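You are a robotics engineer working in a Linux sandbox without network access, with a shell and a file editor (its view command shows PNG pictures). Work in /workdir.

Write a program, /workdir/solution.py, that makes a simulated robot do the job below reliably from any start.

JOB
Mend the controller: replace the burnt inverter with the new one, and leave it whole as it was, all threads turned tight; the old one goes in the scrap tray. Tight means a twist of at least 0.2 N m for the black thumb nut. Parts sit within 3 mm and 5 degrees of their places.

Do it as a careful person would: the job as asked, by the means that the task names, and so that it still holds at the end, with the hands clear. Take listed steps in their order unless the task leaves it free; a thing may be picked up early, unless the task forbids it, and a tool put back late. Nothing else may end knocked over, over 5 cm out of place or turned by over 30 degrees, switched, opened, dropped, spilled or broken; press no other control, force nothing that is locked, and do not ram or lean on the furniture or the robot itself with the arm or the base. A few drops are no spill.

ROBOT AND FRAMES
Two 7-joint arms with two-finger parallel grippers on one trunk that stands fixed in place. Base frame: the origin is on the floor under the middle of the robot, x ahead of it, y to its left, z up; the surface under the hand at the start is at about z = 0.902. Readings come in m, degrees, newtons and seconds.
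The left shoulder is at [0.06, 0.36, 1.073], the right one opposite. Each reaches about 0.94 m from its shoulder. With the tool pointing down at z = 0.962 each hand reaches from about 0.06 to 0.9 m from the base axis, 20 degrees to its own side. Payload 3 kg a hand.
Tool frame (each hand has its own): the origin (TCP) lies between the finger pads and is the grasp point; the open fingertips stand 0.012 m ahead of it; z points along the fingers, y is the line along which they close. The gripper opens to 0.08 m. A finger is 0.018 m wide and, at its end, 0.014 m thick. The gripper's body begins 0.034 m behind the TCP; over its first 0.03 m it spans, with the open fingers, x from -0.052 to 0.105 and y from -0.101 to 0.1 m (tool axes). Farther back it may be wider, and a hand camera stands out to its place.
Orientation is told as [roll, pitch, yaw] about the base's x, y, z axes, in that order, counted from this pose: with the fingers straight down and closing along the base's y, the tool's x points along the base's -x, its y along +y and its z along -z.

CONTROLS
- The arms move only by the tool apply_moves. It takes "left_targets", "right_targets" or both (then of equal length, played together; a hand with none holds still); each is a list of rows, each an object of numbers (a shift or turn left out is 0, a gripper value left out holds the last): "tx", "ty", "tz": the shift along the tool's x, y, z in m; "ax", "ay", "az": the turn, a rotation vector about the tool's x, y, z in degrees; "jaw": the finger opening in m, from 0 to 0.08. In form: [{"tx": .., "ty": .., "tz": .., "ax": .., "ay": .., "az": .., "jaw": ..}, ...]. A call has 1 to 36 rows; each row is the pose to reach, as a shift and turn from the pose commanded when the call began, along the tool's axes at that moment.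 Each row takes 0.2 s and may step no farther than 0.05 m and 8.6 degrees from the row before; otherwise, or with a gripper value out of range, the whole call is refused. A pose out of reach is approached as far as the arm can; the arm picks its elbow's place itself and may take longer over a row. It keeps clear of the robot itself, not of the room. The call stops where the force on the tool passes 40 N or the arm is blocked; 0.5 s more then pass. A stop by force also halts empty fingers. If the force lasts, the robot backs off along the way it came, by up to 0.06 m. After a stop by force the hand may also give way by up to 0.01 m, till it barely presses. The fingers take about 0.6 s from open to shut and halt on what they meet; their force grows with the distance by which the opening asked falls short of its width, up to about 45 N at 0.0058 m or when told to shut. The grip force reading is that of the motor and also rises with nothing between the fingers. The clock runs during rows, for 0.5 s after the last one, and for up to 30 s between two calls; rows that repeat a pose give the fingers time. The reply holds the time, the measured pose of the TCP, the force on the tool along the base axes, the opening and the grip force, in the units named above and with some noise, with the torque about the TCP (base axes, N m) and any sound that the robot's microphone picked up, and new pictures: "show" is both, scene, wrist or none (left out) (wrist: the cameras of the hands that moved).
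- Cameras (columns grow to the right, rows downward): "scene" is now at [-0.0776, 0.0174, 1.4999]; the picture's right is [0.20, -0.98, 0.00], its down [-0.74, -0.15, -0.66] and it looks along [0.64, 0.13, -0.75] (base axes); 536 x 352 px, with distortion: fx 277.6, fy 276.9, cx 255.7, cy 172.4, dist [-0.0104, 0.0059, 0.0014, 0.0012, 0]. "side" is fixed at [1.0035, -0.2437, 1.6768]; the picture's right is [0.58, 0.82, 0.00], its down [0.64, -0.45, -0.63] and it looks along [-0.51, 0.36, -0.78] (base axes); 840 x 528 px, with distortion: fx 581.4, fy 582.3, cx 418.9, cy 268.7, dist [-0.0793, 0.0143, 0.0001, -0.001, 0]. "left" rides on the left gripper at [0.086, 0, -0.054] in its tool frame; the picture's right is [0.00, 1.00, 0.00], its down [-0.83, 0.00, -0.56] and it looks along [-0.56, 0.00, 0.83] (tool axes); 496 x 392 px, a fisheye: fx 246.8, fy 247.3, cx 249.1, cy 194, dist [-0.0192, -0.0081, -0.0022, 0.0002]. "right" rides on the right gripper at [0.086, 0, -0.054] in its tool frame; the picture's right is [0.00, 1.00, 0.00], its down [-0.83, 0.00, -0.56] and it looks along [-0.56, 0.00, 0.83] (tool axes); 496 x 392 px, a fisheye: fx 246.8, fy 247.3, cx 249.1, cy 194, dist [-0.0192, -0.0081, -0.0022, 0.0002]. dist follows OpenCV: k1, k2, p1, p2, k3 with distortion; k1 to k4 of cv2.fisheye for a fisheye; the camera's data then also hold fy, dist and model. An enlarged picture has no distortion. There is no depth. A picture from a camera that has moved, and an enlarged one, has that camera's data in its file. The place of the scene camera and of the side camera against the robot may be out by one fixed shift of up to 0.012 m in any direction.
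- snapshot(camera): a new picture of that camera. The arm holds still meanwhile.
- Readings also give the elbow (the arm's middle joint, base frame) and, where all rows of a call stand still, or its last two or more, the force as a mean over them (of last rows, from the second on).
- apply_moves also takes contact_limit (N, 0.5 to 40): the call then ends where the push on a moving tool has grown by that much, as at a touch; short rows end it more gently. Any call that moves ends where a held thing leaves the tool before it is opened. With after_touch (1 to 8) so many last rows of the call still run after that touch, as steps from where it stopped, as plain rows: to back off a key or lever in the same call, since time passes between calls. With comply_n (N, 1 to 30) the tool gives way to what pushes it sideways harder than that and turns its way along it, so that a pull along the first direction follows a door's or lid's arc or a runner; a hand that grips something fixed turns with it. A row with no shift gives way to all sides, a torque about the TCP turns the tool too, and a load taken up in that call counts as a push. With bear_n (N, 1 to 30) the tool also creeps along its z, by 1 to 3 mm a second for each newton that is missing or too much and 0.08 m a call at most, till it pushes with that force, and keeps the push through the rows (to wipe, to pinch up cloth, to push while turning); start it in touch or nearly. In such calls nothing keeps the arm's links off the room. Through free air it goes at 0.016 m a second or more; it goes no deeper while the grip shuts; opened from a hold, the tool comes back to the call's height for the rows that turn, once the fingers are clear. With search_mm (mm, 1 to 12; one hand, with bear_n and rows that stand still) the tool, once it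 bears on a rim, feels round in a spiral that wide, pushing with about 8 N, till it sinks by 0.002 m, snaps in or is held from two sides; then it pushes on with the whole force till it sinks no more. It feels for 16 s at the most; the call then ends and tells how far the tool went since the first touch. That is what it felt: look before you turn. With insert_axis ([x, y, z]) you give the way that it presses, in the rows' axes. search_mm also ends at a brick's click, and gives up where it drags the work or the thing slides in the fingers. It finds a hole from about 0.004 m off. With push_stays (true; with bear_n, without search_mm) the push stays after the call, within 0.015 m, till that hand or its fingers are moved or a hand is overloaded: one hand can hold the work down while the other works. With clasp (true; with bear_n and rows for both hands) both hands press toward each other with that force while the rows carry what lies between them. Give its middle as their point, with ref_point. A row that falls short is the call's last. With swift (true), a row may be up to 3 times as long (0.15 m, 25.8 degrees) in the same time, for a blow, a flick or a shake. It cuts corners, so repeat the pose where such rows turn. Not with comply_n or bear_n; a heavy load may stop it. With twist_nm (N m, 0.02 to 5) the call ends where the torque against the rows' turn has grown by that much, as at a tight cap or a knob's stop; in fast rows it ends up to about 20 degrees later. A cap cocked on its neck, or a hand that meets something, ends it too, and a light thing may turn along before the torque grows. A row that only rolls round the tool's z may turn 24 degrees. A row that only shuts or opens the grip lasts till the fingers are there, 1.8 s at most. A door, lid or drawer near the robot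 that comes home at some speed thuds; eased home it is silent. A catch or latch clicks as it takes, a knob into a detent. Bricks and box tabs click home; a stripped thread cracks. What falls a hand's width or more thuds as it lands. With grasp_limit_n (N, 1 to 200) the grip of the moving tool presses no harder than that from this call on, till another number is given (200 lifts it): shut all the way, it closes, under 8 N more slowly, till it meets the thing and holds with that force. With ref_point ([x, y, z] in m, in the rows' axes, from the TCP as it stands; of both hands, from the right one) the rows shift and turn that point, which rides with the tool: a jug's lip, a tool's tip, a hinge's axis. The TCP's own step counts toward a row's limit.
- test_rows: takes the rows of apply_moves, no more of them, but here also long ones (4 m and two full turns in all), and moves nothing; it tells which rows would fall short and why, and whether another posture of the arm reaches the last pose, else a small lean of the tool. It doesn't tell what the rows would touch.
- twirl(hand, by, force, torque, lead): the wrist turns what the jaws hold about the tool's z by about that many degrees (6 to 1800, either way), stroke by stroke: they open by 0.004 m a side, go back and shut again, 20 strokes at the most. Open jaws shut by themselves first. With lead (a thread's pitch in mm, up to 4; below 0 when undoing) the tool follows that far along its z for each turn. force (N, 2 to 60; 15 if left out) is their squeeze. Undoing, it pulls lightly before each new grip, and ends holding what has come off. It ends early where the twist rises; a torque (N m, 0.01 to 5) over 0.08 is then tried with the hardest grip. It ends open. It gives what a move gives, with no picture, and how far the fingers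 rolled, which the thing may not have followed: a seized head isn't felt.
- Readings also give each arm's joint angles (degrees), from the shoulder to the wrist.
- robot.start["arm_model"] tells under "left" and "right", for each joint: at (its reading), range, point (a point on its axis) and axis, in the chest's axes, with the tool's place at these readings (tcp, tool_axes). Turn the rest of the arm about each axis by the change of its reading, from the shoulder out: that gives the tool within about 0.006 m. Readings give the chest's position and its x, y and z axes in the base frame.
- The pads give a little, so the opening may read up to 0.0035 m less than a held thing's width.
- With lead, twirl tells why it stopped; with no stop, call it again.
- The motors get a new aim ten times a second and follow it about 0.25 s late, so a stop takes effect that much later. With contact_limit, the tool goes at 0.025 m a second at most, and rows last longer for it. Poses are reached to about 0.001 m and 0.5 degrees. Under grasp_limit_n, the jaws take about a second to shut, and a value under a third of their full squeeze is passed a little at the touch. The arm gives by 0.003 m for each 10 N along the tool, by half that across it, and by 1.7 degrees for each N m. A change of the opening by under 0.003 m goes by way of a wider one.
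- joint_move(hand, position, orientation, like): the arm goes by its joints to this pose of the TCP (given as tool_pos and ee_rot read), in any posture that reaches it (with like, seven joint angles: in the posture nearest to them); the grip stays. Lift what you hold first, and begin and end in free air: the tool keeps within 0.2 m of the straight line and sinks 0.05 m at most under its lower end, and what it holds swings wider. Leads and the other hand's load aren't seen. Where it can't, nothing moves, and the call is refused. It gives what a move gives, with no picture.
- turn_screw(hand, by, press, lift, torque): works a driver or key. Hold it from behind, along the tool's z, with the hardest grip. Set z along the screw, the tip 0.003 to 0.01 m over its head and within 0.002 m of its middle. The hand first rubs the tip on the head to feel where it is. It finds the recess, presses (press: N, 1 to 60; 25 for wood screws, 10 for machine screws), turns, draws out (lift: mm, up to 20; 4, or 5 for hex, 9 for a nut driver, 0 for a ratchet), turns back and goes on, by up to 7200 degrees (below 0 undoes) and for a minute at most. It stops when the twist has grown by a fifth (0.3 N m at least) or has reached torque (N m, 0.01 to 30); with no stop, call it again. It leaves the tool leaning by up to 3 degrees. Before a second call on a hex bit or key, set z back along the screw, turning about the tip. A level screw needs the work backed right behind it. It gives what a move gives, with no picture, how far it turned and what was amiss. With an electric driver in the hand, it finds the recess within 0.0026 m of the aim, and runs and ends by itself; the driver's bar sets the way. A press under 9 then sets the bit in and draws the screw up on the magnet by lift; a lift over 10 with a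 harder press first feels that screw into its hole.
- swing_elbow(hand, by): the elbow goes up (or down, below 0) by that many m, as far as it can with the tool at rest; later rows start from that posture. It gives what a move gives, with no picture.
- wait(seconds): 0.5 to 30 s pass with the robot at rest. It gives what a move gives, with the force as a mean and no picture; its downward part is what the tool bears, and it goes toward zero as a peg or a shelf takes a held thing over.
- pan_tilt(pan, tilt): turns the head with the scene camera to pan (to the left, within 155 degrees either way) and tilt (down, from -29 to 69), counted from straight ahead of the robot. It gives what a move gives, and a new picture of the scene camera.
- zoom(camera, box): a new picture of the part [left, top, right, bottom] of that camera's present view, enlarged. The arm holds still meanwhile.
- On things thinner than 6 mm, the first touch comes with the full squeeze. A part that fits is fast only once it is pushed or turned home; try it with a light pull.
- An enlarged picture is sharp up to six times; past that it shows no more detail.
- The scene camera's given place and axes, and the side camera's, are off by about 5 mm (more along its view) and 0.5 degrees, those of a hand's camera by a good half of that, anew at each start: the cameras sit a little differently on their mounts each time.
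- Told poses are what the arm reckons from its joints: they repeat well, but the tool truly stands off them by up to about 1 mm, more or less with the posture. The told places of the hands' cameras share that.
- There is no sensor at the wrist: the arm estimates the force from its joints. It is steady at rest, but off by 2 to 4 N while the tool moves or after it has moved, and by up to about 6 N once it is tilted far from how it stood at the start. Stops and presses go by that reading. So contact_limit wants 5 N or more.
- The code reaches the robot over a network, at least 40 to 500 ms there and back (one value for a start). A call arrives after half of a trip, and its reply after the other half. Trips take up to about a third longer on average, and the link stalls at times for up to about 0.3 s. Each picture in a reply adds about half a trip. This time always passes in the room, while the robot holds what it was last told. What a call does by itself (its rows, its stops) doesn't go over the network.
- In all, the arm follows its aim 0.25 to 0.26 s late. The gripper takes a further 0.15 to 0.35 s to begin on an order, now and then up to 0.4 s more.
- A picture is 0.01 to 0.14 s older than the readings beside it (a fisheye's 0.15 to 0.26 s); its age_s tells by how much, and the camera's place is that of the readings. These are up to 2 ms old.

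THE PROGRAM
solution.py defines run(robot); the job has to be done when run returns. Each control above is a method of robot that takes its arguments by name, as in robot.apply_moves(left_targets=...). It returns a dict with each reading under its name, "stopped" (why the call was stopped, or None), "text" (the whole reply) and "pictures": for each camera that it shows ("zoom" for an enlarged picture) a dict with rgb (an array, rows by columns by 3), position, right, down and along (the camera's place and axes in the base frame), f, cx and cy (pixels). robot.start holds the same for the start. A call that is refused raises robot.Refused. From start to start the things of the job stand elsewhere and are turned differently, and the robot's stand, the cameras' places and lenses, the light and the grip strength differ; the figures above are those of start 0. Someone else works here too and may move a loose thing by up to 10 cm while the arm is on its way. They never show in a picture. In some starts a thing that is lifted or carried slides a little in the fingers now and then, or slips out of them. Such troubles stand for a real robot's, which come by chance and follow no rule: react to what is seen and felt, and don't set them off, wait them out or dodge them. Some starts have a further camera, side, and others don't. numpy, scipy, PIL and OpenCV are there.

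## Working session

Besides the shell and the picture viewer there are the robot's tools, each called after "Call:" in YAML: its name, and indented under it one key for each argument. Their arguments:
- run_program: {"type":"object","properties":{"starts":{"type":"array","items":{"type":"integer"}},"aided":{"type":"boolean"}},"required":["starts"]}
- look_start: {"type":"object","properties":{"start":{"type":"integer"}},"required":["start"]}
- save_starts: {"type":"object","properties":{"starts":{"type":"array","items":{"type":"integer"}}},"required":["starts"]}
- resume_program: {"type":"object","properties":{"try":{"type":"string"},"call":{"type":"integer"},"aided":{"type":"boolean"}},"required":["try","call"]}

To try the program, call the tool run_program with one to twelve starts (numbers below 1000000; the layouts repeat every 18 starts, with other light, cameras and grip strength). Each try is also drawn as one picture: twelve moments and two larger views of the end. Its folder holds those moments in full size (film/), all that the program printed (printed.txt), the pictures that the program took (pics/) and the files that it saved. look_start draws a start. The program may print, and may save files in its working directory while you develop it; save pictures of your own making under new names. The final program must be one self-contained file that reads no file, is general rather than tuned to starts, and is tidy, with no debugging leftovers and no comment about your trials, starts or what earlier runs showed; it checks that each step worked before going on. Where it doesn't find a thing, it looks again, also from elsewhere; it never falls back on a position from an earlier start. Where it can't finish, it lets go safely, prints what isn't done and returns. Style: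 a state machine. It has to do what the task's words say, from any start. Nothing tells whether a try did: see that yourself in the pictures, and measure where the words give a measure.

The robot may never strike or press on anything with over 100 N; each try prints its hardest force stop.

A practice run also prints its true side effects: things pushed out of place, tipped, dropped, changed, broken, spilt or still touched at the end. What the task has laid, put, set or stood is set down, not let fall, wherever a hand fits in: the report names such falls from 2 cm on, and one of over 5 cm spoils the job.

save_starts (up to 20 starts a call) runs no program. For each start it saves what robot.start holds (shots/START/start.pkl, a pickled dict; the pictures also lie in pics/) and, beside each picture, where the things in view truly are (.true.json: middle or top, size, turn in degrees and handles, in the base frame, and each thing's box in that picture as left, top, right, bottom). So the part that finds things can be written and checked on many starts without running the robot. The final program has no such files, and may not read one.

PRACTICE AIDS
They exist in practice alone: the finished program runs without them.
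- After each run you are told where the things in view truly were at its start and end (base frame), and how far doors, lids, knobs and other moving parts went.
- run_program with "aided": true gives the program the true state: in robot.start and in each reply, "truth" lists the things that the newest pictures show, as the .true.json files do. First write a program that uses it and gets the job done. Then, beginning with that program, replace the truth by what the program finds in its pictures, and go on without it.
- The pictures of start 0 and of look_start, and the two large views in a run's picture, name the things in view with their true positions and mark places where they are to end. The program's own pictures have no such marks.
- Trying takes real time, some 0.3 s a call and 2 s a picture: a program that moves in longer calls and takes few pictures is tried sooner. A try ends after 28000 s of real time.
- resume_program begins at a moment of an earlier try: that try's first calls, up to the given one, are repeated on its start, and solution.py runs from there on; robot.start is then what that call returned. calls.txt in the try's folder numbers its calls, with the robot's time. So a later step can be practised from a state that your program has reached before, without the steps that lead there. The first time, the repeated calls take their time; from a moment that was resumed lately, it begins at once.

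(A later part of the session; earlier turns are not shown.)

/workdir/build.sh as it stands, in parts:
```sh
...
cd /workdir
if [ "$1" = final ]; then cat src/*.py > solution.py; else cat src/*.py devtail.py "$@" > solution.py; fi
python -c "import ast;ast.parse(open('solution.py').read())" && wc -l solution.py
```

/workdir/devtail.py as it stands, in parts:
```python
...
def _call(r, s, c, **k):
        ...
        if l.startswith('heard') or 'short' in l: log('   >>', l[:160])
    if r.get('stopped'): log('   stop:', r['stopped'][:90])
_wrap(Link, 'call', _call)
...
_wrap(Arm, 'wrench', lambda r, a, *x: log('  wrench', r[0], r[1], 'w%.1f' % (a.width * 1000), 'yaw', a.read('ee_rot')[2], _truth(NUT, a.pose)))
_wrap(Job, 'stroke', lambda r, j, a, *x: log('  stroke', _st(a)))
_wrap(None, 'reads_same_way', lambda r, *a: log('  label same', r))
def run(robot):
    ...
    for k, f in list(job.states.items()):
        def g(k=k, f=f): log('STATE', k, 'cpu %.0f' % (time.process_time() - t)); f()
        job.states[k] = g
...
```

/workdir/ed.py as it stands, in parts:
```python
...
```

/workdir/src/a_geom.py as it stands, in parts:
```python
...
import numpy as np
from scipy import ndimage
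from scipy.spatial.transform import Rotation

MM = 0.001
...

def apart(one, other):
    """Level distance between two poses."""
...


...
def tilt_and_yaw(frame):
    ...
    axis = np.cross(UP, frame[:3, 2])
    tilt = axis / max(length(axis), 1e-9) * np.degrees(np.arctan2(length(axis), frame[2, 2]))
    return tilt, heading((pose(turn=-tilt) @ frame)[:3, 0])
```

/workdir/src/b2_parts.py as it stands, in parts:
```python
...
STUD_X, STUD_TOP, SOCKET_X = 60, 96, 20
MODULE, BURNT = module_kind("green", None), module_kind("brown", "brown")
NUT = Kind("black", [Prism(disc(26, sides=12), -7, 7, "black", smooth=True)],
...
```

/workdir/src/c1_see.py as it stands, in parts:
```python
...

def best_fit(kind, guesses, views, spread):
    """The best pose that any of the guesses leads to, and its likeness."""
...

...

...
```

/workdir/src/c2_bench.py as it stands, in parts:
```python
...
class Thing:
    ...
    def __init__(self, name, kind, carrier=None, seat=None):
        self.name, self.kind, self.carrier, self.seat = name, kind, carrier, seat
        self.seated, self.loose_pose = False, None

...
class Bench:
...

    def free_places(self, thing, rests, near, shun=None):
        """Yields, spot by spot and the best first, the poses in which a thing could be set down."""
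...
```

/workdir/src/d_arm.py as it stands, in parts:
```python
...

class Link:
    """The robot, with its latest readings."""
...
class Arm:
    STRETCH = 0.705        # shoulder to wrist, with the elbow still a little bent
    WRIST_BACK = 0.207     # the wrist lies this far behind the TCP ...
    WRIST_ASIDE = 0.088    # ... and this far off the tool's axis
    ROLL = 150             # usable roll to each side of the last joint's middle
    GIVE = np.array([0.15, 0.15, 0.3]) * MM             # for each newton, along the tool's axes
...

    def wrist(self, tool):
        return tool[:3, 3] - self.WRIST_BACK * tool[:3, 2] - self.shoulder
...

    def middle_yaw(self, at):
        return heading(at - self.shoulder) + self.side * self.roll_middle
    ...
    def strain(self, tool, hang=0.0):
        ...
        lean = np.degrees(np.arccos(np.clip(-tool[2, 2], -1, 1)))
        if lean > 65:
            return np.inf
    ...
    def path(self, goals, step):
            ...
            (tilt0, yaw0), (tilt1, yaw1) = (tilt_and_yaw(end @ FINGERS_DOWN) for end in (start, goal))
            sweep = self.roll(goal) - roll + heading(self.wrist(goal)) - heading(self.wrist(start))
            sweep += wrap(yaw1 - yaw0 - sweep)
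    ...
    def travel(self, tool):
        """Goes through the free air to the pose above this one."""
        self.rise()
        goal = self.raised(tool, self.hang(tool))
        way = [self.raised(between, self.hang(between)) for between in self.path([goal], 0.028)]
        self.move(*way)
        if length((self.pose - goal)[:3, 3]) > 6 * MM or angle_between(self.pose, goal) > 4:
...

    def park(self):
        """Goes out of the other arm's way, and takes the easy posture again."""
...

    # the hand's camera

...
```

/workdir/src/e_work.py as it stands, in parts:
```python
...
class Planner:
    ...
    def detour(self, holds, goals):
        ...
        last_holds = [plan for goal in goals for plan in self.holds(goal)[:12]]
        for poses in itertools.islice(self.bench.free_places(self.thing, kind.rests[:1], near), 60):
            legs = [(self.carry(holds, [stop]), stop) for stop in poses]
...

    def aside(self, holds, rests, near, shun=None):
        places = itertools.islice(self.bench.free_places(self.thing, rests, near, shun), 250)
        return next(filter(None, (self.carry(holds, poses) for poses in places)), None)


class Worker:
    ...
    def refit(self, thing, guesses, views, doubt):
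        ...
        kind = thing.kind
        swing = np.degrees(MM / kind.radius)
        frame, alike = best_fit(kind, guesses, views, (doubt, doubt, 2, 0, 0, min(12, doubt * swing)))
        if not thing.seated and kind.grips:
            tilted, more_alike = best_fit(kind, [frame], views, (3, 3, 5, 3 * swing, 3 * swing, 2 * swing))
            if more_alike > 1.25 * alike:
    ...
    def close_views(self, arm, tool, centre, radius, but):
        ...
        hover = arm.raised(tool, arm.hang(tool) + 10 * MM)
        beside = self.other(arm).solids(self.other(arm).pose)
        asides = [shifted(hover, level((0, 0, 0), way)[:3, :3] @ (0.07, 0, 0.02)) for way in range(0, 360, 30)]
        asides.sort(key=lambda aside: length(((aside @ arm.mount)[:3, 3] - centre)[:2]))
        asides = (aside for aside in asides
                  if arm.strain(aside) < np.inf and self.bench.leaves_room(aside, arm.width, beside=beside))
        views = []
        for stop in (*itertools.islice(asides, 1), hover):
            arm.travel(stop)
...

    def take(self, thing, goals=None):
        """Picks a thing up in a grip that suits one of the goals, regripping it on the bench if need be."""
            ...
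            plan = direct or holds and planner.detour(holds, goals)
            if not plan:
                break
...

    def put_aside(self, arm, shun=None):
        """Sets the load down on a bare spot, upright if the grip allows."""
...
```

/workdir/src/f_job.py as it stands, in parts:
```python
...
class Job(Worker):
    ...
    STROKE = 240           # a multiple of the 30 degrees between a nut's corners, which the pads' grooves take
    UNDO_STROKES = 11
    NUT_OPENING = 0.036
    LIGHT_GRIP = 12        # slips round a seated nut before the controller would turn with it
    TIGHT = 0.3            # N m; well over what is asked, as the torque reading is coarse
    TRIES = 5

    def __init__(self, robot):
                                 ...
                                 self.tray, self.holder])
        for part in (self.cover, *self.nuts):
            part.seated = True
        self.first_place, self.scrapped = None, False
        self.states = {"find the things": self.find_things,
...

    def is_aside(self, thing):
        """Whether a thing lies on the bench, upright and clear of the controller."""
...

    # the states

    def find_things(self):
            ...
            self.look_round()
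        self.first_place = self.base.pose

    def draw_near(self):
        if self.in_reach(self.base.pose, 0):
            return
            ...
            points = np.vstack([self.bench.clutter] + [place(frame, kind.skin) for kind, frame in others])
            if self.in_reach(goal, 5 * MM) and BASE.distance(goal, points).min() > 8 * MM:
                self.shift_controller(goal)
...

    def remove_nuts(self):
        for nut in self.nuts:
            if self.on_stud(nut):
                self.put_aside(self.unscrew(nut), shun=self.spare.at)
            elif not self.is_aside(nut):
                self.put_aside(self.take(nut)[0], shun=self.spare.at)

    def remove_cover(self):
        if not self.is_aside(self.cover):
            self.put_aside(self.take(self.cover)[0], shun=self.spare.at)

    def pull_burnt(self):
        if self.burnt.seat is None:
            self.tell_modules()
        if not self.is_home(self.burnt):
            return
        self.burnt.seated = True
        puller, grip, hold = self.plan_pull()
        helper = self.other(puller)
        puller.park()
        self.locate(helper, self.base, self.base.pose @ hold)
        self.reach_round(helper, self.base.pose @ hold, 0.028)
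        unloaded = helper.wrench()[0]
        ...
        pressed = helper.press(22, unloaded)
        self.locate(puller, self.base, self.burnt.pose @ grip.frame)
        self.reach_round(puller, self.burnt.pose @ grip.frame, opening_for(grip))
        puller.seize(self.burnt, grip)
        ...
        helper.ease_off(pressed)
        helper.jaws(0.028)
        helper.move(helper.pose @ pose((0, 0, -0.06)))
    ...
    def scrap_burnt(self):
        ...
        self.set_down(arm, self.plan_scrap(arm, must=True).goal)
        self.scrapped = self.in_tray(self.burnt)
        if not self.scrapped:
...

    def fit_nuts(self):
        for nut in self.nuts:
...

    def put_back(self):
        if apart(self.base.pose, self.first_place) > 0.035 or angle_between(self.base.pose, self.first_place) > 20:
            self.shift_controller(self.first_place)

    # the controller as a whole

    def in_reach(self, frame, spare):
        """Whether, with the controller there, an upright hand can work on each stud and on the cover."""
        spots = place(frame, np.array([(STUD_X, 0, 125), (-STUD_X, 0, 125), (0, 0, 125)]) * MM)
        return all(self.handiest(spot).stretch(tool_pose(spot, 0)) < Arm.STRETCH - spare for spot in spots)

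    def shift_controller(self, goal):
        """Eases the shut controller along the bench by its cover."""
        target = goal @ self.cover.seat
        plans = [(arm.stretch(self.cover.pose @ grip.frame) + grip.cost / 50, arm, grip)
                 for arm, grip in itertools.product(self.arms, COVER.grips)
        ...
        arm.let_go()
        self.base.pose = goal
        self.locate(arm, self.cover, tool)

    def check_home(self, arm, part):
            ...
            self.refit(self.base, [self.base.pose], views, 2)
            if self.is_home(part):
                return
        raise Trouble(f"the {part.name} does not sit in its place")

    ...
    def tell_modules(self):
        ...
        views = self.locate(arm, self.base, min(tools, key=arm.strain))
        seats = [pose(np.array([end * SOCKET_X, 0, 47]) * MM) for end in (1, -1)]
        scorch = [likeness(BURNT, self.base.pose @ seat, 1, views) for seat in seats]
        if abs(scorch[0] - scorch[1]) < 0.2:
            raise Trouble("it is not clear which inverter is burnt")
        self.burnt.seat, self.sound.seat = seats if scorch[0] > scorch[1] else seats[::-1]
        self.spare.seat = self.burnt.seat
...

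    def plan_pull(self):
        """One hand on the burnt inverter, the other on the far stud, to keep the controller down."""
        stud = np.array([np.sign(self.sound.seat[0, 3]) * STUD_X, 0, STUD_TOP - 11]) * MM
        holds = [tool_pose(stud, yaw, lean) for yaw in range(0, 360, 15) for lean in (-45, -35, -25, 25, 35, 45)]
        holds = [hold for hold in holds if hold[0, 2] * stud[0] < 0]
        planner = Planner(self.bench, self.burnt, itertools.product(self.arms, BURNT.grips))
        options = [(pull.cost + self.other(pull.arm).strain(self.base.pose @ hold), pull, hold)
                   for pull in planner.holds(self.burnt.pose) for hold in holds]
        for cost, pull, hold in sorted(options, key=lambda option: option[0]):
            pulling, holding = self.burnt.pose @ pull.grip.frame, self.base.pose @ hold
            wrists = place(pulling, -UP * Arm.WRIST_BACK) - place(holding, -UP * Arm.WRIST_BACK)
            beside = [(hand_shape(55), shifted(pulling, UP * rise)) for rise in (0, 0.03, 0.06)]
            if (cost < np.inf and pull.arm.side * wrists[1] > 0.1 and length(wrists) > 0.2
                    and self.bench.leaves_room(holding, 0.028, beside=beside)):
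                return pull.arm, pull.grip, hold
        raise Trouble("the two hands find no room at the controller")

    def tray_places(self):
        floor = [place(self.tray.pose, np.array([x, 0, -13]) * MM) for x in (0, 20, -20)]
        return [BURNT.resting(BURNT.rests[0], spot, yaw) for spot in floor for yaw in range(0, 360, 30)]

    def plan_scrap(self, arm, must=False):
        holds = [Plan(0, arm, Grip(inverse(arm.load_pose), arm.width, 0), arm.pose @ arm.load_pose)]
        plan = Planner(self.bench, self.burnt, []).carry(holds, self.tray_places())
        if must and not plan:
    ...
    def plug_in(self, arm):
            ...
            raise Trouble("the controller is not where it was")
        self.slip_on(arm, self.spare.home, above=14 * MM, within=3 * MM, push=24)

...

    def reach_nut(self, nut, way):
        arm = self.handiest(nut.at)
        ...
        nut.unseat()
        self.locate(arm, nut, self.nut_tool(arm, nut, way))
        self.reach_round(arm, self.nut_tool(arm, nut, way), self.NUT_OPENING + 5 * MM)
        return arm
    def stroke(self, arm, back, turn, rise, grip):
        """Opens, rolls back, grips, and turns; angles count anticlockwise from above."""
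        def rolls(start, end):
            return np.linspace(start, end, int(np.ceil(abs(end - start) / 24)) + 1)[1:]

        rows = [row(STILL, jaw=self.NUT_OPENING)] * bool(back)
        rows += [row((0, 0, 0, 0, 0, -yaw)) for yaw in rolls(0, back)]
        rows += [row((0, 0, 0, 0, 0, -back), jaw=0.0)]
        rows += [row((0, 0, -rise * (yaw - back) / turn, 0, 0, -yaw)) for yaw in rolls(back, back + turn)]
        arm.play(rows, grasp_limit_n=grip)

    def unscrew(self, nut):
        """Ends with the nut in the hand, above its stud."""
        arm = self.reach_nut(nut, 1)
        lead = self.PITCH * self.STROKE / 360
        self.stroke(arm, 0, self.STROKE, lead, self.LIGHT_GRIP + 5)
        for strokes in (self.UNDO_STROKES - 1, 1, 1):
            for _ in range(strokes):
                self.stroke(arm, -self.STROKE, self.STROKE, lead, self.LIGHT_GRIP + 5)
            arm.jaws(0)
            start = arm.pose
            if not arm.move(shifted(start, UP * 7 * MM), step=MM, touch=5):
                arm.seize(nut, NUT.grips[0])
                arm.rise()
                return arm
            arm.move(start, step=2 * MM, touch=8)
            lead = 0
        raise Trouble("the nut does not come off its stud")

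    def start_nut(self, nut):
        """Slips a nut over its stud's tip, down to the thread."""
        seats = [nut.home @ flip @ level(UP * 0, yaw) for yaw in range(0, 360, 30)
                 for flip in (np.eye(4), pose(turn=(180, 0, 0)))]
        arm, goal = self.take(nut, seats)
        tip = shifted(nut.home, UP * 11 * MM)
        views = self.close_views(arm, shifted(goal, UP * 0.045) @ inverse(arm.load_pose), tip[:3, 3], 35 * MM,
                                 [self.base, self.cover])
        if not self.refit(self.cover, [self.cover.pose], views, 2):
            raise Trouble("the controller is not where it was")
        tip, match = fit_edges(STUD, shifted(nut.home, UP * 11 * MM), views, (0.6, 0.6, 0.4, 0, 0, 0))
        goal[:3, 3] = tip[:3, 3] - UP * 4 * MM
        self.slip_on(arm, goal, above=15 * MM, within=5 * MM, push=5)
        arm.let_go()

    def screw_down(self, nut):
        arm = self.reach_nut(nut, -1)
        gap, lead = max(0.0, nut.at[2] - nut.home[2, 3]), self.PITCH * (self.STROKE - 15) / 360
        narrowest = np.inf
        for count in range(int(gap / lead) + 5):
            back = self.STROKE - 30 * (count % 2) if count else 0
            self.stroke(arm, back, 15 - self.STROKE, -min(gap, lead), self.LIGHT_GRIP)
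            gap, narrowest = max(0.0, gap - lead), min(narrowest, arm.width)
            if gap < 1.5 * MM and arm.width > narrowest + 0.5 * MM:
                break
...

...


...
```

```bash
cd /workdir && python - <<'E'
from ed import sub
s=open('src/d_arm.py').read()
a=s.index('    def wrist(self, tool):'); b=s.index('    def middle_yaw')
s=s[:a]+'''    def hub(self, tool):
        """From the shoulder to where the wrist joins the tool's axis."""
        return tool[:3, 3] - self.WRIST_BACK * tool[:3, 2] - self.shoulder

    def stretch(self, tool):
        hub = self.hub(tool)
        along = hub @ tool[:3, 2]
        return np.hypot(length(hub - along * tool[:3, 2]) - self.WRIST_ASIDE, along)

    def forearm(self, tool):
        """Where the forearm ends and where it points, with the elbow up."""
        hub, axis = self.hub(tool), tool[:3, 2]
        way = unit(hub * (1, 1, 0)) - 0.2 * UP
        for _ in range(2):
            wrist = hub - self.WRIST_ASIDE * unit(way - (way @ axis) * axis)
            span, line = length(wrist), unit(wrist)
            bend = self.CRANK + np.arccos(min(1, (span ** 2 + self.FORE ** 2 - self.UPPER ** 2) / (2 * span * self.FORE)))
            way = np.cos(bend) * line - np.sin(bend) * unit(UP - line[2] * line)
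        return self.shoulder + wrist, way

    def skeleton(self, tool):
        """Points along the middle of the forearm and the wrist."""
        (wrist, way), hub = self.forearm(tool), self.shoulder + self.hub(tool)
        return np.vstack([np.linspace(wrist - self.FORE * way, wrist, 9), np.linspace(wrist, hub, 3),
                          np.linspace(hub - 0.04 * tool[:3, 2], hub + 0.06 * tool[:3, 2], 3)])

    def roll(self, tool):
        """The tool's roll from the middle of its range, counted like a yaw."""
        return wrap(heading(-self.forearm(tool)[1] @ tool[:3, :3]) - self.side * self.roll_middle)

'''+s[b:]
a=s.index('        if lean > 65:'); b=s.index('    # moves')
s=s[:a]+'''        if lean > 65 or not 0.33 < (stretch := self.stretch(self.raised(tool, hang))) < self.STRETCH:
            return np.inf
        roll, straight = abs(self.roll(tool)), self.forearm(tool)[1] @ tool[:3, 2]
        if roll > self.ROLL or straight > 0.93:
            return np.inf
        return lean / 40 + 15 * max(0.0, stretch - 0.65) + 0.6 * (roll / self.ROLL) ** 4 + 2 * max(0.0, straight - 0.7)

'''+s[b:]
s=s.replace('heading(self.wrist(goal)) - heading(self.wrist(start))','heading(self.hub(goal)) - heading(self.hub(start))')
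s=s.replace('''    STRETCH = 0.705 ''','''    UPPER, FORE = 0.327, 0.393      # from the elbow to the shoulder and to the wrist
    CRANK = np.radians(12)          # the forearm's axis passes outside the elbow
    STRETCH = 0.705 ''')
open('src/d_arm.py','w').write(s)
sub('a_geom.py','''def apart(''','''def unit(vector):
    return vector / max(length(vector), 1e-9)


def apart(''')
sub('a_geom.py',"tilt = axis / max(length(axis), 1e-9) * np","tilt = unit(axis) * np")
E
cat > mock.py <<'E'
from fv import *
import json
class R:
    def __init__(s,i): s.start=pickle.load(open(f'/workdir/shots/{i}/start.pkl','rb'))
def truth(i):
    T={}
    for f in glob.glob(f'/workdir/shots/{i}/**/*.true.json',recursive=True):
        d=json.load(open(f)); d=d if isinstance(d,list) else d.get('things',d)
        for t in d: T[t['name']]=t
    return T
E
cat > t2.py <<'E'
from mock import *
import re,time
J=Job(R(5)); E=[]
for l in open('runs/019_start5/log.txt'):
    m=re.search(r'(travel|lower) ([lr]) \((.*) (.*) (.*) y(.*) t(.*)\) q\[(.*?)\]',l)
    if not m: continue
    a=J.arms[m[2]=='r']; x,y,z,yaw,t=map(float,m.groups()[2:7]); q=np.array(m[8].split(),float)
    T=tool_pose(np.array([x,y,z])*MM,yaw,t)
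    E.append((t,q[2],q[5],np.degrees(np.arccos(a.forearm(T)[1]@T[:3,2])),a.side*(q[6]-a.roll_middle),a.roll(T)))
E=np.array(E); print(E[abs(E[:,1])<8][::3].round()); print(E[abs(E[:,1])>25][::5].round())
t=time.time(); [a.strain(T) for _ in range(1000)]; print(time.time()-t)
E
python t2.py
```

```text
[[  15.    5.   86.   86.   62.   63.]
 [   0.    5.   56.   56. -117. -117.]
 [   0.    4.   52.   52. -120. -121.]
 [   0.    3.   64.   64. -116. -117.]
 [  10.    2.   87.   87.   20.   20.]
 [  45.    0.    8.  138.  -16.   29.]
 [  45.    0.    6.  111.  -67.   34.]]
[[  0. -33.  76.  73. 112. 122.]
 [  0. -31.  46.  46.  42.  47.]
 [  0. -27.  61.  61. -64. -58.]
 [ 15. -51.  86.  86.  76.  63.]]
0.14780330657958984
```

```bash
cd /workdir && python - <<'E'
from ed import sub
s=open('src/f_job.py').read()
a=s.index('    def plan_pull'); b=s.index('    def tray_places')
s=s[:a]+'''    def plan_pull(self):
        """One hand on the burnt inverter and the other on a stud, with the arms well apart."""
        pulls = Planner(self.bench, self.burnt, itertools.product(self.arms, BURNT.grips)).holds(self.burnt.pose)
        holds = [tool_pose(np.array([end * STUD_X, 0, STUD_TOP - 11]) * MM, yaw, lean)
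                 for end in (1, -1) for yaw in range(0, 360, 15) for lean in (-50, -40, -30, 30, 40, 50)]
        options = []
        for helper in self.arms:
            easy = [(helper.strain(self.base.pose @ hold), hold) for hold in holds]
            easy = [(strain, hold, helper.skeleton(self.base.pose @ hold)) for strain, hold in easy if strain < np.inf]
            for pull in pulls:
                if pull.arm is not helper:
                    tool = self.burnt.pose @ pull.grip.frame
                    bones = np.vstack([pull.arm.skeleton(stop) for stop in (tool, pull.arm.raised(tool))])
                    gaps = [(distance.cdist(bones, others).min(), strain, hold) for strain, hold, others in easy]
                    options += [(pull.cost + strain / 2 + 30 * max(0, 0.3 - gap), pull, hold)
                                for gap, strain, hold in gaps if gap > 0.19]
        for _, pull, hold in sorted(options, key=lambda option: option[0]):
            tool = self.burnt.pose @ pull.grip.frame
            beside = [(hand_shape(55), shifted(tool, UP * rise)) for rise in (0, 0.03, 0.06)]
            if self.bench.leaves_room(self.base.pose @ hold, self.STUD_OPENING, beside=beside):
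                return pull.arm, pull.grip, hold
        raise Trouble("the two hands find no room at the controller")

'''+s[b:]
s=s.replace("    NUT_OPENING = 0.036\n","    NUT_OPENING, STUD_OPENING = 0.036, 0.028\n")
open('src/f_job.py','w').write(s)
sub('a_geom.py',"from scipy import ndimage\n","from scipy import ndimage\nfrom scipy.spatial import distance\n")
E
cat > t3.py <<'E'
from mock import *
import time
J=Job(R(5)); L,Rr=J.arms
print('fail case gap',distance.cdist(L.skeleton(tool_pose((.5837,.1446,.9856),-37.5,-45)),Rr.skeleton(tool_pose((.6383,.0889,1.0468),143.1))).min())
print('ok case gap',[distance.cdist(L.skeleton(tool_pose((.641,.076,.9865),-87,l)),Rr.skeleton(tool_pose((.645,0,z),93))).min() for l in (45,-45) for z in (.966,1.02)])
for i in range(18):
  o=[]
  for end in (1,-1):
    J=Job(R(i)); T=truth(i); c=T['blue controller cover']; J.base.pose=level((*c['centre'][:2],.902),c['yaw'])
    for p in (J.cover,*J.nuts): p.seated=False
    J.burnt.seat,J.sound.seat=[pose(np.array([e*20,0,47])*MM) for e in (end,-end)]; J.burnt.seated=J.sound.seated=True
    t=time.time()
    try:
        arm,g,h=J.plan_pull(); P,H=J.burnt.pose@g.frame,J.base.pose@h; hl=J.other(arm)
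        f=lambda X:'y%d l%d'%(wrap(heading(X[:3,1])-90-c['yaw']),np.degrees(np.arcsin(X[2,0])))
        o.append('%s %s | %s %s gap %.2f st %.1f %.1f t%.0f'%(arm.name[0],f(P),'far' if h[0,3]*end<0 else 'near',f(H),distance.cdist(arm.skeleton(P),hl.skeleton(H)).min(),arm.strain(P),hl.strain(H),time.time()-t))
    except Trouble as e: o.append('none')
  print(i,c['yaw'],J.in_reach(J.base.pose,0),*o,sep='  ||  ')
E
python t3.py
```

```text
fail case gap 0.16793619006969232
ok case gap [np.float64(0.02328214828038486), np.float64(0.05429152688769398), np.float64(0.18145716625751493), np.float64(0.19564936986376866)]
0  ||  -98.0  ||  True  ||  r y-180 l-10 | far y0 l-50 gap 0.22 st 0.3 1.3 t0  ||  l y0 l-10 | far y-165 l-50 gap 0.22 st 0.3 1.3 t0
1  ||  -125.0  ||  True  ||  r y-180 l-10 | far y15 l-50 gap 0.22 st 0.3 1.3 t0  ||  l y0 l-10 | far y-165 l-49 gap 0.22 st 0.3 1.5 t0
2  ||  -79.0  ||  True  ||  r y-180 l-10 | far y0 l-50 gap 0.22 st 0.3 1.3 t0  ||  l y0 l-10 | far y-180 l-50 gap 0.22 st 0.3 1.3 t0
3  ||  -88.0  ||  True  ||  r y-180 l-10 | far y0 l-50 gap 0.22 st 0.3 1.3 t0  ||  l y0 l-10 | far y-180 l-50 gap 0.22 st 0.3 1.3 t0
4  ||  -94.0  ||  True  ||  r y-180 l-10 | far y0 l-50 gap 0.22 st 0.3 1.3 t0  ||  l y0 l-10 | far y-180 l-50 gap 0.22 st 0.4 1.3 t0
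5  ||  -37.0  ||  True  ||  r y-180 l-10 | far y-30 l-50 gap 0.21 st 0.8 1.5 t0  ||  l y0 l-10 | far y150 l-50 gap 0.21 st 0.5 1.5 t0
6  ||  -92.0  ||  True  ||  r y-180 l-10 | far y0 l-50 gap 0.22 st 0.3 1.3 t0  ||  l y0 l-10 | far y-180 l-50 gap 0.22 st 0.3 1.3 t0
7  ||  -93.0  ||  False  ||  r y-180 l-10 | far y0 l-50 gap 0.22 st 0.8 1.3 t0  ||  l y0 l-10 | far y-180 l-50 gap 0.22 st 0.8 1.3 t0
8  ||  -53.0  ||  True  ||  r y-180 l-10 | far y-15 l-50 gap 0.22 st 0.5 1.5 t0  ||  l y0 l-10 | far y165 l-50 gap 0.22 st 0.3 1.3 t0
9  ||  -91.0  ||  True  ||  r y-180 l-10 | far y0 l-50 gap 0.22 st 0.3 1.3 t0  ||  r y-180 l-29 | near y0 l-50 gap 0.23 st 0.8 1.3 t0
10  ||  -103.0  ||  True  ||  r y-180 l-10 | far y0 l-50 gap 0.22 st 0.3 1.3 t0  ||  l y0 l-10 | far y-165 l-50 gap 0.22 st 0.3 1.3 t0
11  ||  -65.0  ||  True  ||  r y-180 l-10 | far y-15 l-49 gap 0.22 st 0.3 1.3 t0  ||  l y0 l-10 | far y-180 l-49 gap 0.22 st 0.3 1.3 t0
12  ||  -91.0  ||  True  ||  r y-180 l-10 | far y0 l-50 gap 0.22 st 0.3 1.3 t0  ||  l y0 l-10 | far y-180 l-50 gap 0.22 st 0.3 1.3 t0
13  ||  -56.0  ||  False  ||  none  ||  l y0 l-10 | far y150 l-50 gap 0.21 st 0.3 1.6 t0
14  ||  -103.0  ||  True  ||  l y0 l-30 | near y-180 l-50 gap 0.23 st 0.8 1.4 t0  ||  l y0 l-10 | far y-165 l-50 gap 0.22 st 0.3 1.3 t0
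15  ||  -54.0  ||  True  ||  r y-180 l-10 | far y-15 l-50 gap 0.22 st 0.4 1.5 t0  ||  l y0 l-10 | far y165 l-50 gap 0.22 st 0.4 1.3 t0
16  ||  -109.0  ||  True  ||  r y-180 l-10 | far y0 l-50 gap 0.22 st 0.3 1.3 t0  ||  l y0 l-10 | far y-165 l-50 gap 0.22 st 0.3 1.4 t0
17  ||  -49.0  ||  True  ||  r y-180 l-10 | far y-15 l-50 gap 0.22 st 0.3 1.6 t0  ||  l y0 l-10 | far y165 l-50 gap 0.22 st 0.3 1.3 t0
```

```bash
cd /workdir && python - <<'E'
from ed import sub
def between(f,a,b,new):
    f='src/'+f; s=open(f).read(); i=s.index(a); j=s.index(b,i) if b else len(s); open(f,'w').write(s[:i]+new+s[j:])
open('ed.py','a').write('''
def between(f,a,b,new):
    f='/workdir/src/'+f; s=open(f).read(); i=s.index(a); j=s.index(b,i) if b else len(s); open(f,'w').write(s[:i]+new+s[j:])
''')
# bench
between('c2_bench.py','    def free_places',None,'''    def free_places(self, thing, rests, near, shun=()):
        """Yields, spot by spot and the best first, the poses in which a thing could be set down."""
        free = self.bare & (self.relief(but=[thing])[..., 2] <= self.HEIGHT)
        room, inland = (ndimage.distance_transform_edt(np.pad(layer, 1))[1:-1, 1:-1] * self.CELL
                        for layer in (free, self.top))
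        cost = (length((self.grid - near)[..., :2]) + 8 * np.maximum(0, 0.055 - room)
                + 4 * np.maximum(0, 0.09 - inland))
        for point in shun:
            cost += 5 * np.maximum(0, 0.09 + thing.kind.radius - length((self.grid - point)[..., :2]))
        usable = (room > 20 * MM + abs(thing.kind.corners).max(axis=0).min())[::3, ::3]
        for spot in self.grid[::3, ::3][usable][np.argsort(cost[::3, ::3][usable])]:
            poses = [thing.kind.resting(rest, spot, yaw) for rest in rests for yaw in range(0, 360, 30)]
            poses = [frame for frame in poses if self.look_up(room, place(frame, thing.kind.skin[::3])).min() >= 20 * MM]
            if poses:
                yield poses


''')
# arm
sub('d_arm.py','''        self.rise()
        goal = self.raised(tool, self.hang(tool))
''','''        self.rise()
        self.lift_elbow()
        goal = self.raised(tool, self.hang(tool))
''')
between('d_arm.py','    def park(self):',"    # the hand's camera",'''    def lift_elbow(self):
        """Long rolls make the elbow sink to the side; the plans count on it being up."""
        sideways = unit(np.cross(self.forearm(self.pose)[0] - self.shoulder, UP))
        if abs((self.read("elbow") - self.shoulder) @ sideways) > 0.06:
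            with contextlib.suppress(Trouble):
                self.link.call("swing_elbow", hand=self.name, by=0.2)

    def park(self):
        """Goes out of the other arm's way."""
        if apart(self.pose, self.parking) > 0.01:
            self.rise()
            self.move(self.parking, step=0.045)

''')
sub('d_arm.py','''    def roll(self, tool):''','''    def gap_to(self, other, tool):
        return distance.cdist(self.skeleton(tool), other.skeleton(other.pose)).min()

    def roll(self, tool):''')
sub('d_arm.py','''    ROLL = 150 ''','''    GAP = 0.19             # the least distance between the two arms' skeletons
    ROLL = 150 ''')
sub('f_job.py',"if gap > 0.19]","if gap > Arm.GAP]")
# work
sub('e_work.py','''    def aside(self, holds, rests, near, shun=None):
        places = itertools.islice(self.bench.free_places(self.thing, rests, near, shun), 250)
        return next(filter(None, (self.carry(holds, poses) for poses in places)), None)
''','''    def aside(self, holds, rests, near, shun=()):
        """A plan that sets the thing down on a bare spot, or None."""
        places = itertools.islice(self.bench.free_places(self.thing, rests, near, shun), 300)
        return next(filter(None, (self.carry(holds[:24], poses) for poses in places)), None)
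''')
sub('e_work.py','''        swing = np.degrees(MM / kind.radius)
        frame, alike''','''        swing = np.degrees(MM / kind.radius)
        if len(guesses) == 1:
            guesses += [shifted(guesses[0], np.append(offset, 0) * MM) for offset in disc(5 * doubt, sides=6)]
        frame, alike''')
sub('e_work.py','''        asides = (aside for aside in asides
                  if arm.strain(aside) < np.inf and self.bench.leaves_room(aside, arm.width, beside=beside))
''','''        asides = (aside for aside in asides
                  if arm.strain(aside) < np.inf and arm.gap_to(other, aside) > Arm.GAP + 0.02
                  and self.bench.leaves_room(aside, arm.width, beside=other.solids(other.pose)))
''')
sub('e_work.py','''        beside = self.other(arm).solids(self.other(arm).pose)
''','''        other = self.other(arm)
''')
between('e_work.py','    def take(self','            if not plan:','''    def take(self, thing, goals=(), shun=()):
        """Picks a thing up in a grip that suits one of the goals, or a bare spot; gives the arm and the goal.

        Where no grip suits both ends, the thing is set down and gripped anew on the way.
        """
        looked_with = None
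        for _ in range(10):
            planner = Planner(self.bench, thing, itertools.product(self.arms, thing.kind.grips))
            holds = planner.holds(thing.pose)
            if goals:
                direct = planner.carry(holds, goals)
            else:
                direct = planner.aside(holds, thing.kind.rests[:1], thing.at, shun)
            plan = direct or holds and planner.detour(holds, goals)
''')
sub('e_work.py','''        for poses in itertools.islice(self.bench.free_places(self.thing, kind.rests[:1], near), 60):''','''        for poses in itertools.islice(self.bench.free_places(self.thing, kind.rests[:1], near), 20 * bool(goals)):''')
sub('e_work.py',"def put_aside(self, arm, shun=None):","def put_aside(self, arm, shun=()):")
# job
between('f_job.py','    def remove_nuts','    def pull_burnt','''    def remove_nuts(self):
        for nut in self.nuts:
            if self.on_stud(nut):
                self.put_aside(self.unscrew(nut), self.work_spots())
        for nut in self.nuts:
            self.lay_aside(nut)

    def remove_cover(self):
        self.lay_aside(self.cover)

''')
between('f_job.py','    def is_aside','    # the states','''    def work_spots(self):
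        """Where the hands will need room."""
        return [self.spare.at, *place(self.base.pose, [(0.1, 0, 0), (-0.1, 0, 0)])]

    def lay_aside(self, thing):
        """Sees to it that a thing lies on the bench, clear of the controller."""
        low = thing.at[2] - thing.kind.hang(thing.pose) < Bench.HEIGHT + 20 * MM
        if not low or BASE.distance(self.base.pose, place(thing.pose, thing.kind.skin)).min() < 5 * MM:
            arm, goal = self.take(thing, shun=self.work_spots())
            self.set_down(arm, goal)
            self.locate(arm, thing, arm.pose)

    def is_home(self, thing, within, turned):
        turn = min(angle_between(thing.pose @ flip, thing.home) for flip in (np.eye(4), HALF_TURN))
        return length((thing.pose - thing.home)[:3, 3]) < within and turn < turned

    def in_socket(self, module):
        return self.is_home(module, 10 * MM, 15)

''')
sub('f_job.py',"if not self.is_home(self.burnt):","if not self.in_socket(self.burnt):")
sub('f_job.py',"self.reach_round(helper, self.base.pose @ hold, 0.028)","self.reach_round(helper, self.base.pose @ hold, self.STUD_OPENING)")
sub('f_job.py',"helper.jaws(0.028)","helper.jaws(self.STUD_OPENING)")
sub('f_job.py','''        self.locate(puller, self.base, self.burnt.pose @ grip.frame)
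''','''        away = 0.07 * (unit(self.burnt.at - helper.pose[:3, 3]) + unit(puller.shoulder - self.burnt.at))
        puller.travel(shifted(self.burnt.pose @ grip.frame, away))
        self.locate(puller, self.base, self.burnt.pose @ grip.frame)
''')
between('f_job.py','        self.scrapped = self.in_tray(self.burnt)','    def fit_nuts','''        self.locate(arm, self.tray, arm.pose)
        self.locate(arm, self.burnt, arm.pose)
        self.scrapped = self.in_tray(self.burnt)
        if not self.scrapped:
            raise Trouble("the burnt inverter is not in the tray")

    def fit_spare(self):
        if self.in_socket(self.spare):
            arm = self.regrip(self.spare)
            arm.move(shifted(arm.pose, -UP * 18 * MM), step=1.5 * MM, touch=self.PLUG_PUSH)
        else:
            arm, _ = self.take(self.spare, [self.spare.home])
            self.plug_in(arm)
        arm.let_go()
        self.check_home(arm, self.spare)

    def fit_cover(self):
        if not self.is_home(self.cover, 2 * MM, 2):
            arm, _ = self.take(self.cover, [self.cover.home])
            self.locate(arm, self.base, self.cover.home @ inverse(arm.load_pose))
            self.slip_on(arm, self.cover.home, above=24 * MM, within=2.5 * MM)
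            arm.let_go()
            self.check_home(arm, self.cover)
        self.cover.seated = True

''')
between('f_job.py','    def put_back','    def shift_controller','''    def put_back(self):
        if length(self.drawn_by) > 0.03 or angle_between(self.base.pose, self.first_pose) > 20:
            self.shift_controller(pose(self.base.at - self.drawn_by, turn_of(self.first_pose)))

    # the controller as a whole

    def in_reach(self, frame, spare):
        """Whether, with the controller there, each arm reaches a socket and some arm each stud."""
        def reaches(arm, x):
            return arm.stretch(tool_pose(place(frame, np.array([x, 0, 125]) * MM), 0)) < Arm.STRETCH - spare

        return (all(reaches(arm, SOCKET_X) or reaches(arm, -SOCKET_X) for arm in self.arms)
                and all(any(reaches(arm, x) for arm in self.arms) for x in (STUD_X, -STUD_X)))

''')
sub('f_job.py','''        self.base.pose = goal
''','''        self.drawn_by += goal[:3, 3] - self.base.at
        self.base.pose = goal
''')
sub('f_job.py',"self.first_place, self.scrapped = None, False","self.first_pose, self.drawn_by, self.scrapped = None, np.zeros(3), False")
sub('f_job.py',"self.first_place = self.base.pose","self.first_pose = self.base.pose")
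sub('f_job.py','''            if self.is_home(part):
                return
''','''            if self.is_home(part, 3 * MM, 5):
                part.seated = True
                return
''')
sub('f_job.py',"within=3 * MM, push=24)","within=3 * MM, push=self.PLUG_PUSH)")
sub('f_job.py',"    TIGHT = 0.3            # N m; well over what is asked, as the torque reading is coarse\n","    PLUG_PUSH = 24\n")
sub('f_job.py',"    LIGHT_GRIP = 12        # slips round a seated nut before the controller would turn with it\n","    LIGHT_GRIP = 14        # lets a nut follow its thread between the pads\n")
sub('f_job.py',"    UNDO_STROKES = 11\n","    THREAD = 9 * MM        # a nut that has risen this far is free\n")
between('f_job.py','        arm.play(rows, grasp_limit_n=grip)','    def start_nut','''        arm.play(rows, grasp_limit_n=grip)
        if abs(arm.width - 24.5 * MM) > 3 * MM:
            raise Trouble("the fingers did not close on the nut")

    def grip_hard(self, arm, back):
        """Grips a nut hard and presses on it, so that the controller does not turn along."""
        arm.play([row(STILL, jaw=self.NUT_OPENING)] + [row((0, 0, 0, 0, 0, -yaw)) for yaw in rolls(0, back)])
        unloaded = arm.wrench()[0]
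        self.stroke(arm, 0, 0, 0, FULL_GRIP)
        return arm.press(17, unloaded)

    def unscrew(self, nut):
        """Ends with the nut in the hand, above its stud."""
        arm = self.reach_nut(nut, 1)
        lead = self.PITCH * self.STROKE / 360
        pressed = self.grip_hard(arm, 0)
        arm.play([row((0, 0, 0, 0, 0, -yaw)) for yaw in range(6, 91, 6)])
        arm.ease_off(pressed)
        self.stroke(arm, -90, self.STROKE, lead, self.LIGHT_GRIP)
        to_go = self.THREAD - max(0.0, nut.at[2] - nut.home[2, 3] - 1.5 * MM)
        for strokes, rise in ((int(to_go / lead), lead), (2, 0), (2, 0)):
            for _ in range(strokes):
                self.stroke(arm, -self.STROKE, self.STROKE, rise, self.LIGHT_GRIP)
            if self.comes_free(arm, nut):
                arm.seize(nut, NUT.grips[0])
                arm.rise()
                return arm
        raise Trouble("the nut does not come off its stud")

    def cover_in_sight(self, arm, nut):
        """Where the cover seems to be, from the hand that holds a nut."""
        blockers = self.bench.solids(but=[self.cover, self.base, nut]) + [(NUT, arm.pose @ inverse(NUT.grips[0].frame))]
        views = arm.zoom((nut.at + self.cover.at) / 2, 0.07, blockers)
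        return best_fit(COVER, around(self.cover.pose, 7 * MM), views, (3, 3, 0, 0, 0, 2))[0]

    def comes_free(self, arm, nut):
        """Lifts a nut a little; if the cover is felt or seen to follow, lowers it again."""
        arm.jaws(0)
        start, before = arm.pose, self.cover_in_sight(arm, nut)
        held_fast = arm.move(shifted(start, UP * 8 * MM), step=MM, touch=6)
        if not held_fast and apart(before, self.cover_in_sight(arm, nut)) < 2 * MM:
            return True
        arm.move(start, step=2 * MM, touch=8)
        return False

''')
between('f_job.py','        def rolls(start, end):','        rows = [row(STILL, jaw=self.NUT','')
sub('d_arm.py','''class Link:''','''def rolls(start, end):
    """Angles, a row apart, for a roll about the tool's axis."""
    return np.linspace(start, end, int(np.ceil(abs(end - start) / 24)) + 1)[1:]


class Link:''')
sub('e_work.py',"guesses += [shifted(guesses[0], np.append(offset, 0) * MM) for offset in disc(5 * doubt, sides=6)]","guesses = around(guesses[0], 2.5 * doubt * MM)")
sub('c1_see.py','''def best_fit(''','''def around(frame, radius):
    """A pose, and six more on a level ring round it."""
    return [frame] + [shifted(frame, (*offset, 0)) for offset in disc(2 * radius, sides=6)]


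def best_fit(''')
between('f_job.py','    def screw_down','def run(robot)','''    def screw_down(self, nut):
        """Runs a nut down lightly to just over the cover, and then turns it tight."""
        arm = self.reach_nut(nut, -1)
        loose_turn = 360 * (nut.at[2] - nut.home[2, 3] - 0.9 * MM) / self.PITCH
        back = 0
        while loose_turn > 30:
            turn = min(self.STROKE, loose_turn)
            self.stroke(arm, back, -turn, -self.PITCH * turn / 360, self.LIGHT_GRIP)
            back, loose_turn = turn, loose_turn - turn
        tight = any(self.tighten(arm, back) for back in (back, *[self.STROKE] * 3))
        arm.let_go()
        nut.pose = nut.home
        self.locate_nut(arm, nut, arm.pose)
        if not tight or nut.at[2] - nut.home[2, 3] > 1.5 * MM:
            raise Trouble("the nut is not tight on the cover")
        nut.seated = True

    def tighten(self, arm, back):
        """One stroke with the hardest grip; tells whether the nut came tight in it.

        The grooves of the pads hold two corners of the nut. It takes about 0.4 N m to wedge the
        corners out of them, and that shows as a wider opening.
        """
        pressed = self.grip_hard(arm, back)
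        narrowest, step = arm.width, self.STROKE / 36
        for _ in range(36):
            arm.play([row((0, 0, self.PITCH * step / 360, 0, 0, step))])
            narrowest = min(narrowest, arm.width)
            if arm.width > narrowest + 0.7 * MM:
                break
        tight = arm.width > narrowest + 0.7 * MM
        arm.ease_off(pressed)
        return tight


''')
sub('f_job.py','''        self.locate(arm, nut, self.nut_tool(arm, nut, way))
''','''        self.locate_nut(arm, nut, self.nut_tool(arm, nut, way))
''')
sub('f_job.py','''    def reach_nut(''','''    def locate_nut(self, arm, nut, tool):
        """Measures the cover and a nut on its stud in the same views."""
        views = self.close_views(arm, tool, nut.at, 40 * MM, [self.base, self.cover, nut])
        offset = inverse(self.cover.pose) @ nut.pose
        if not (self.refit(self.cover, [self.cover.pose], views, 3)
                and self.refit(nut, [self.cover.pose @ offset], views, 2) and self.on_stud(nut)):
            raise Trouble("the nut is not where it was")

    def reach_nut(''')
sub('devtail.py',"_wrap(Job, 'stroke',","""_wrap(Job, 'comes_free', lambda r, j, a, *x: log('  free', r))
_wrap(Arm, 'lift_elbow', lambda r, a: a.link.readings['text'].startswith('x') and log(''))
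def _pl(r, a, rows, **k):
    if len(rows) == 1 and rows[0]['az'] > 1:
        ts = [t for t in a.link.readings.get('truth') or [] if t['name'] == 'black thumb nut']; b = [t['yaw'] for t in a.link.readings.get('truth') or [] if 'cover' in t['name']]
        _J.setdefault('T', []).append('%.1f/%d/%.2f/%s/%s' % (a.width * 1000, a.read('wrist_force')[2], a.read('moment')[2], ts and int(min(ts, key=lambda t: length(a.pose[:3, 3] - t['centre']))['yaw']), b and int(b[0])))
_wrap(Arm, 'play', _pl)
_wrap(Job, 'tighten', lambda r, j, a, *x: log('  tighten', r, len(_J['T']), *_J.pop('T')[-9 if r else -2:]))
_wrap(Job, 'stroke',""")
sub('devtail.py',"    if r.get('stopped'): log(","    if c == 'swing_elbow': log('  elbow', k['hand'], r[k['hand'] + '_elbow'], r[k['hand'] + '_joint angles'])\n    if r.get('stopped'): log(")
sub('devtail.py',"def g(k=k, f=f): log(","def g(k=k, f=f): pickle.dump((job.bench.bare, job.bench.top, job.bench.clutter, [(t.seated, t.loose_pose, t.seat) for t in job.bench.things]), open('bench%d.pkl' % list(job.states).index(k), 'wb')); log(")
E
cat > t4.py <<'E'
from mock import *
for i in range(18):
    J=Job(R(i)); T=truth(i); c=T['blue controller cover']; J.base.pose=level((*c['centre'][:2],.902),c['yaw'])
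    for t,n in ((J.spare,'inverter'),(J.tray,'scrap tray'),(J.holder,'spares holder')):
        if n in T: t.pose=level(T[n]['centre'],T[n]['yaw'])
    def sh(g): print(i,(g-J.base.pose)[:2,3]*1000); J.base.pose=g
    J.shift_controller=sh; J.draw_near()
    for p in (J.cover,*J.nuts): p.seated=False
    for end in (1,-1):
        J.burnt.seat,J.sound.seat=[pose(np.array([e*20,0,47])*MM) for e in (end,-end)]; J.burnt.seated=J.sound.seated=True
        try: J.plan_pull()
        except Trouble: print(i,end,'no pull')
E
python t4.py; ./build.sh
```

```text
7 [-10.   0.]
1635 solution.pyTraceback (most recent call last):
  File "/workdir/t4.py", line 7, in <module>
    J.shift_controller=sh; J.draw_near()
                           ~~~~~~~~~~~^^
  File "/workdir/src/f_job.py", line 115, in draw_near
    raise Trouble("the controller is out of reach")
vis.Trouble: the controller is out of reach
```

```bash
cd /workdir && python - <<'E'
from ed import *
between('f_job.py','    def in_reach','    def shift_controller','''    def in_reach(self, frame, margin):
        """Whether the arms could do their work with the controller there, or a little farther off."""
        base = Thing("controller", BASE)
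        base.pose = shifted(frame, (margin, 0, 0))
        modules = [Thing("inverter", BURNT, base, seat) for seat in SOCKETS]
        studs = place(base.pose, np.array([(STUD_X, 0, 125), (-STUD_X, 0, 125)]) * MM)
        return (all(self.handiest(stud).stretch(tool_pose(stud, 0)) < Arm.STRETCH for stud in studs)
                and all(self.plan_pull(Bench([base, *modules]), module) for module in modules))

''')
between('f_job.py','    def plan_pull','    def tray_places','''    def plan_pull(self, bench, module):
        """The arm and grip for an inverter, and the other hand's hold on a stud, well apart; or None."""
        base = module.carrier.pose
        pulls = Planner(bench, module, itertools.product(self.arms, module.kind.grips)).holds(module.pose)
        holds = [tool_pose(np.array([end * STUD_X, 0, STUD_TOP - 11]) * MM, yaw, lean)
                 for end in (1, -1) for yaw in range(0, 360, 15) for lean in (-50, -40, -30, 30, 40, 50)]
        options = []
        for helper in self.arms:
            easy = [(helper.strain(base @ hold), hold) for hold in holds]
            easy = [(strain, hold, helper.skeleton(base @ hold)) for strain, hold in easy if strain < np.inf]
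            for pull in (pull for pull in pulls if pull.arm is not helper):
                tool = module.pose @ pull.grip.frame
                bones = np.vstack([pull.arm.skeleton(stop) for stop in (tool, pull.arm.raised(tool))])
                gaps = [(distance.cdist(bones, others).min(), strain, hold) for strain, hold, others in easy]
                options += [(pull.cost + strain / 2 - 30 * gap, pull, hold) for gap, strain, hold in gaps if gap > Arm.GAP]
        for _, pull, hold in sorted(options, key=lambda option: option[0]):
            beside = [(hand_shape(55), shifted(module.pose @ pull.grip.frame, UP * rise)) for rise in (0, 0.03, 0.06)]
            if bench.leaves_room(base @ hold, self.STUD_OPENING, beside=beside):
                return pull.arm, pull.grip, hold
        return None

''')
sub('f_job.py','''        puller, grip, hold = self.plan_pull()
''','''        plan = self.plan_pull(self.bench, self.burnt)
        if not plan:
            raise Trouble("the two hands find no room at the controller")
        puller, grip, hold = plan
''')
sub('f_job.py',"self.in_reach(self.base.pose, 0)","self.in_reach(self.base.pose, 6 * MM)")
sub('f_job.py',"if self.in_reach(goal, 5 * MM) and BASE.distance(goal, points).min() > 8 * MM:","if BASE.distance(goal, points).min() > 8 * MM and self.in_reach(goal, 12 * MM):")
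sub('f_job.py','''        for part in (self.cover, *self.nuts):
            part.seated = True
''','')
sub('c2_bench.py',"self.seated, self.loose_pose = False, None","self.seated, self.loose_pose = seat is not None, None")
sub('f_job.py','''        seats = [pose(np.array([end * SOCKET_X, 0, 47]) * MM) for end in (1, -1)]
        scorch = [likeness(BURNT, self.base.pose @ seat, 1, views) for seat in seats]
''','''        scorch = [likeness(BURNT, self.base.pose @ seat, 1, views) for seat in SOCKETS]
''')
sub('f_job.py',"= seats if scorch[0] > scorch[1] else seats[::-1]","= SOCKETS if scorch[0] > scorch[1] else SOCKETS[::-1]")
sub('b2_parts.py',"MODULE, BURNT = module_kind","SOCKETS = [pose(np.array([end * SOCKET_X, 0, 47]) * MM) for end in (1, -1)]\nMODULE, BURNT = module_kind")
sub('devtail.py',"_wrap(None, 'reads_same_way'","_wrap(None, 'likeness', lambda r, k, f, m, v: m == 1 and log('  scorch %.2f' % r))\n_wrap(None, 'reads_same_way'")
E
python t4.py; ./build.sh
```

```text
1636 solution.pyTraceback (most recent call last):
  File "/workdir/t4.py", line 11, in <module>
    try: J.plan_pull()
         ~~~~~~~~~~~^^
TypeError: Job.plan_pull() missing 2 required positional arguments: 'bench' and 'module'
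```

```bash
cd /workdir && sed -i 's/        try: J.plan_pull()/        if not J.plan_pull(J.bench,J.burnt): print(i,end,"no pull")/; /except Trouble/d' t4.py && python t4.py
```

```text
13 [-35.   0.]
```

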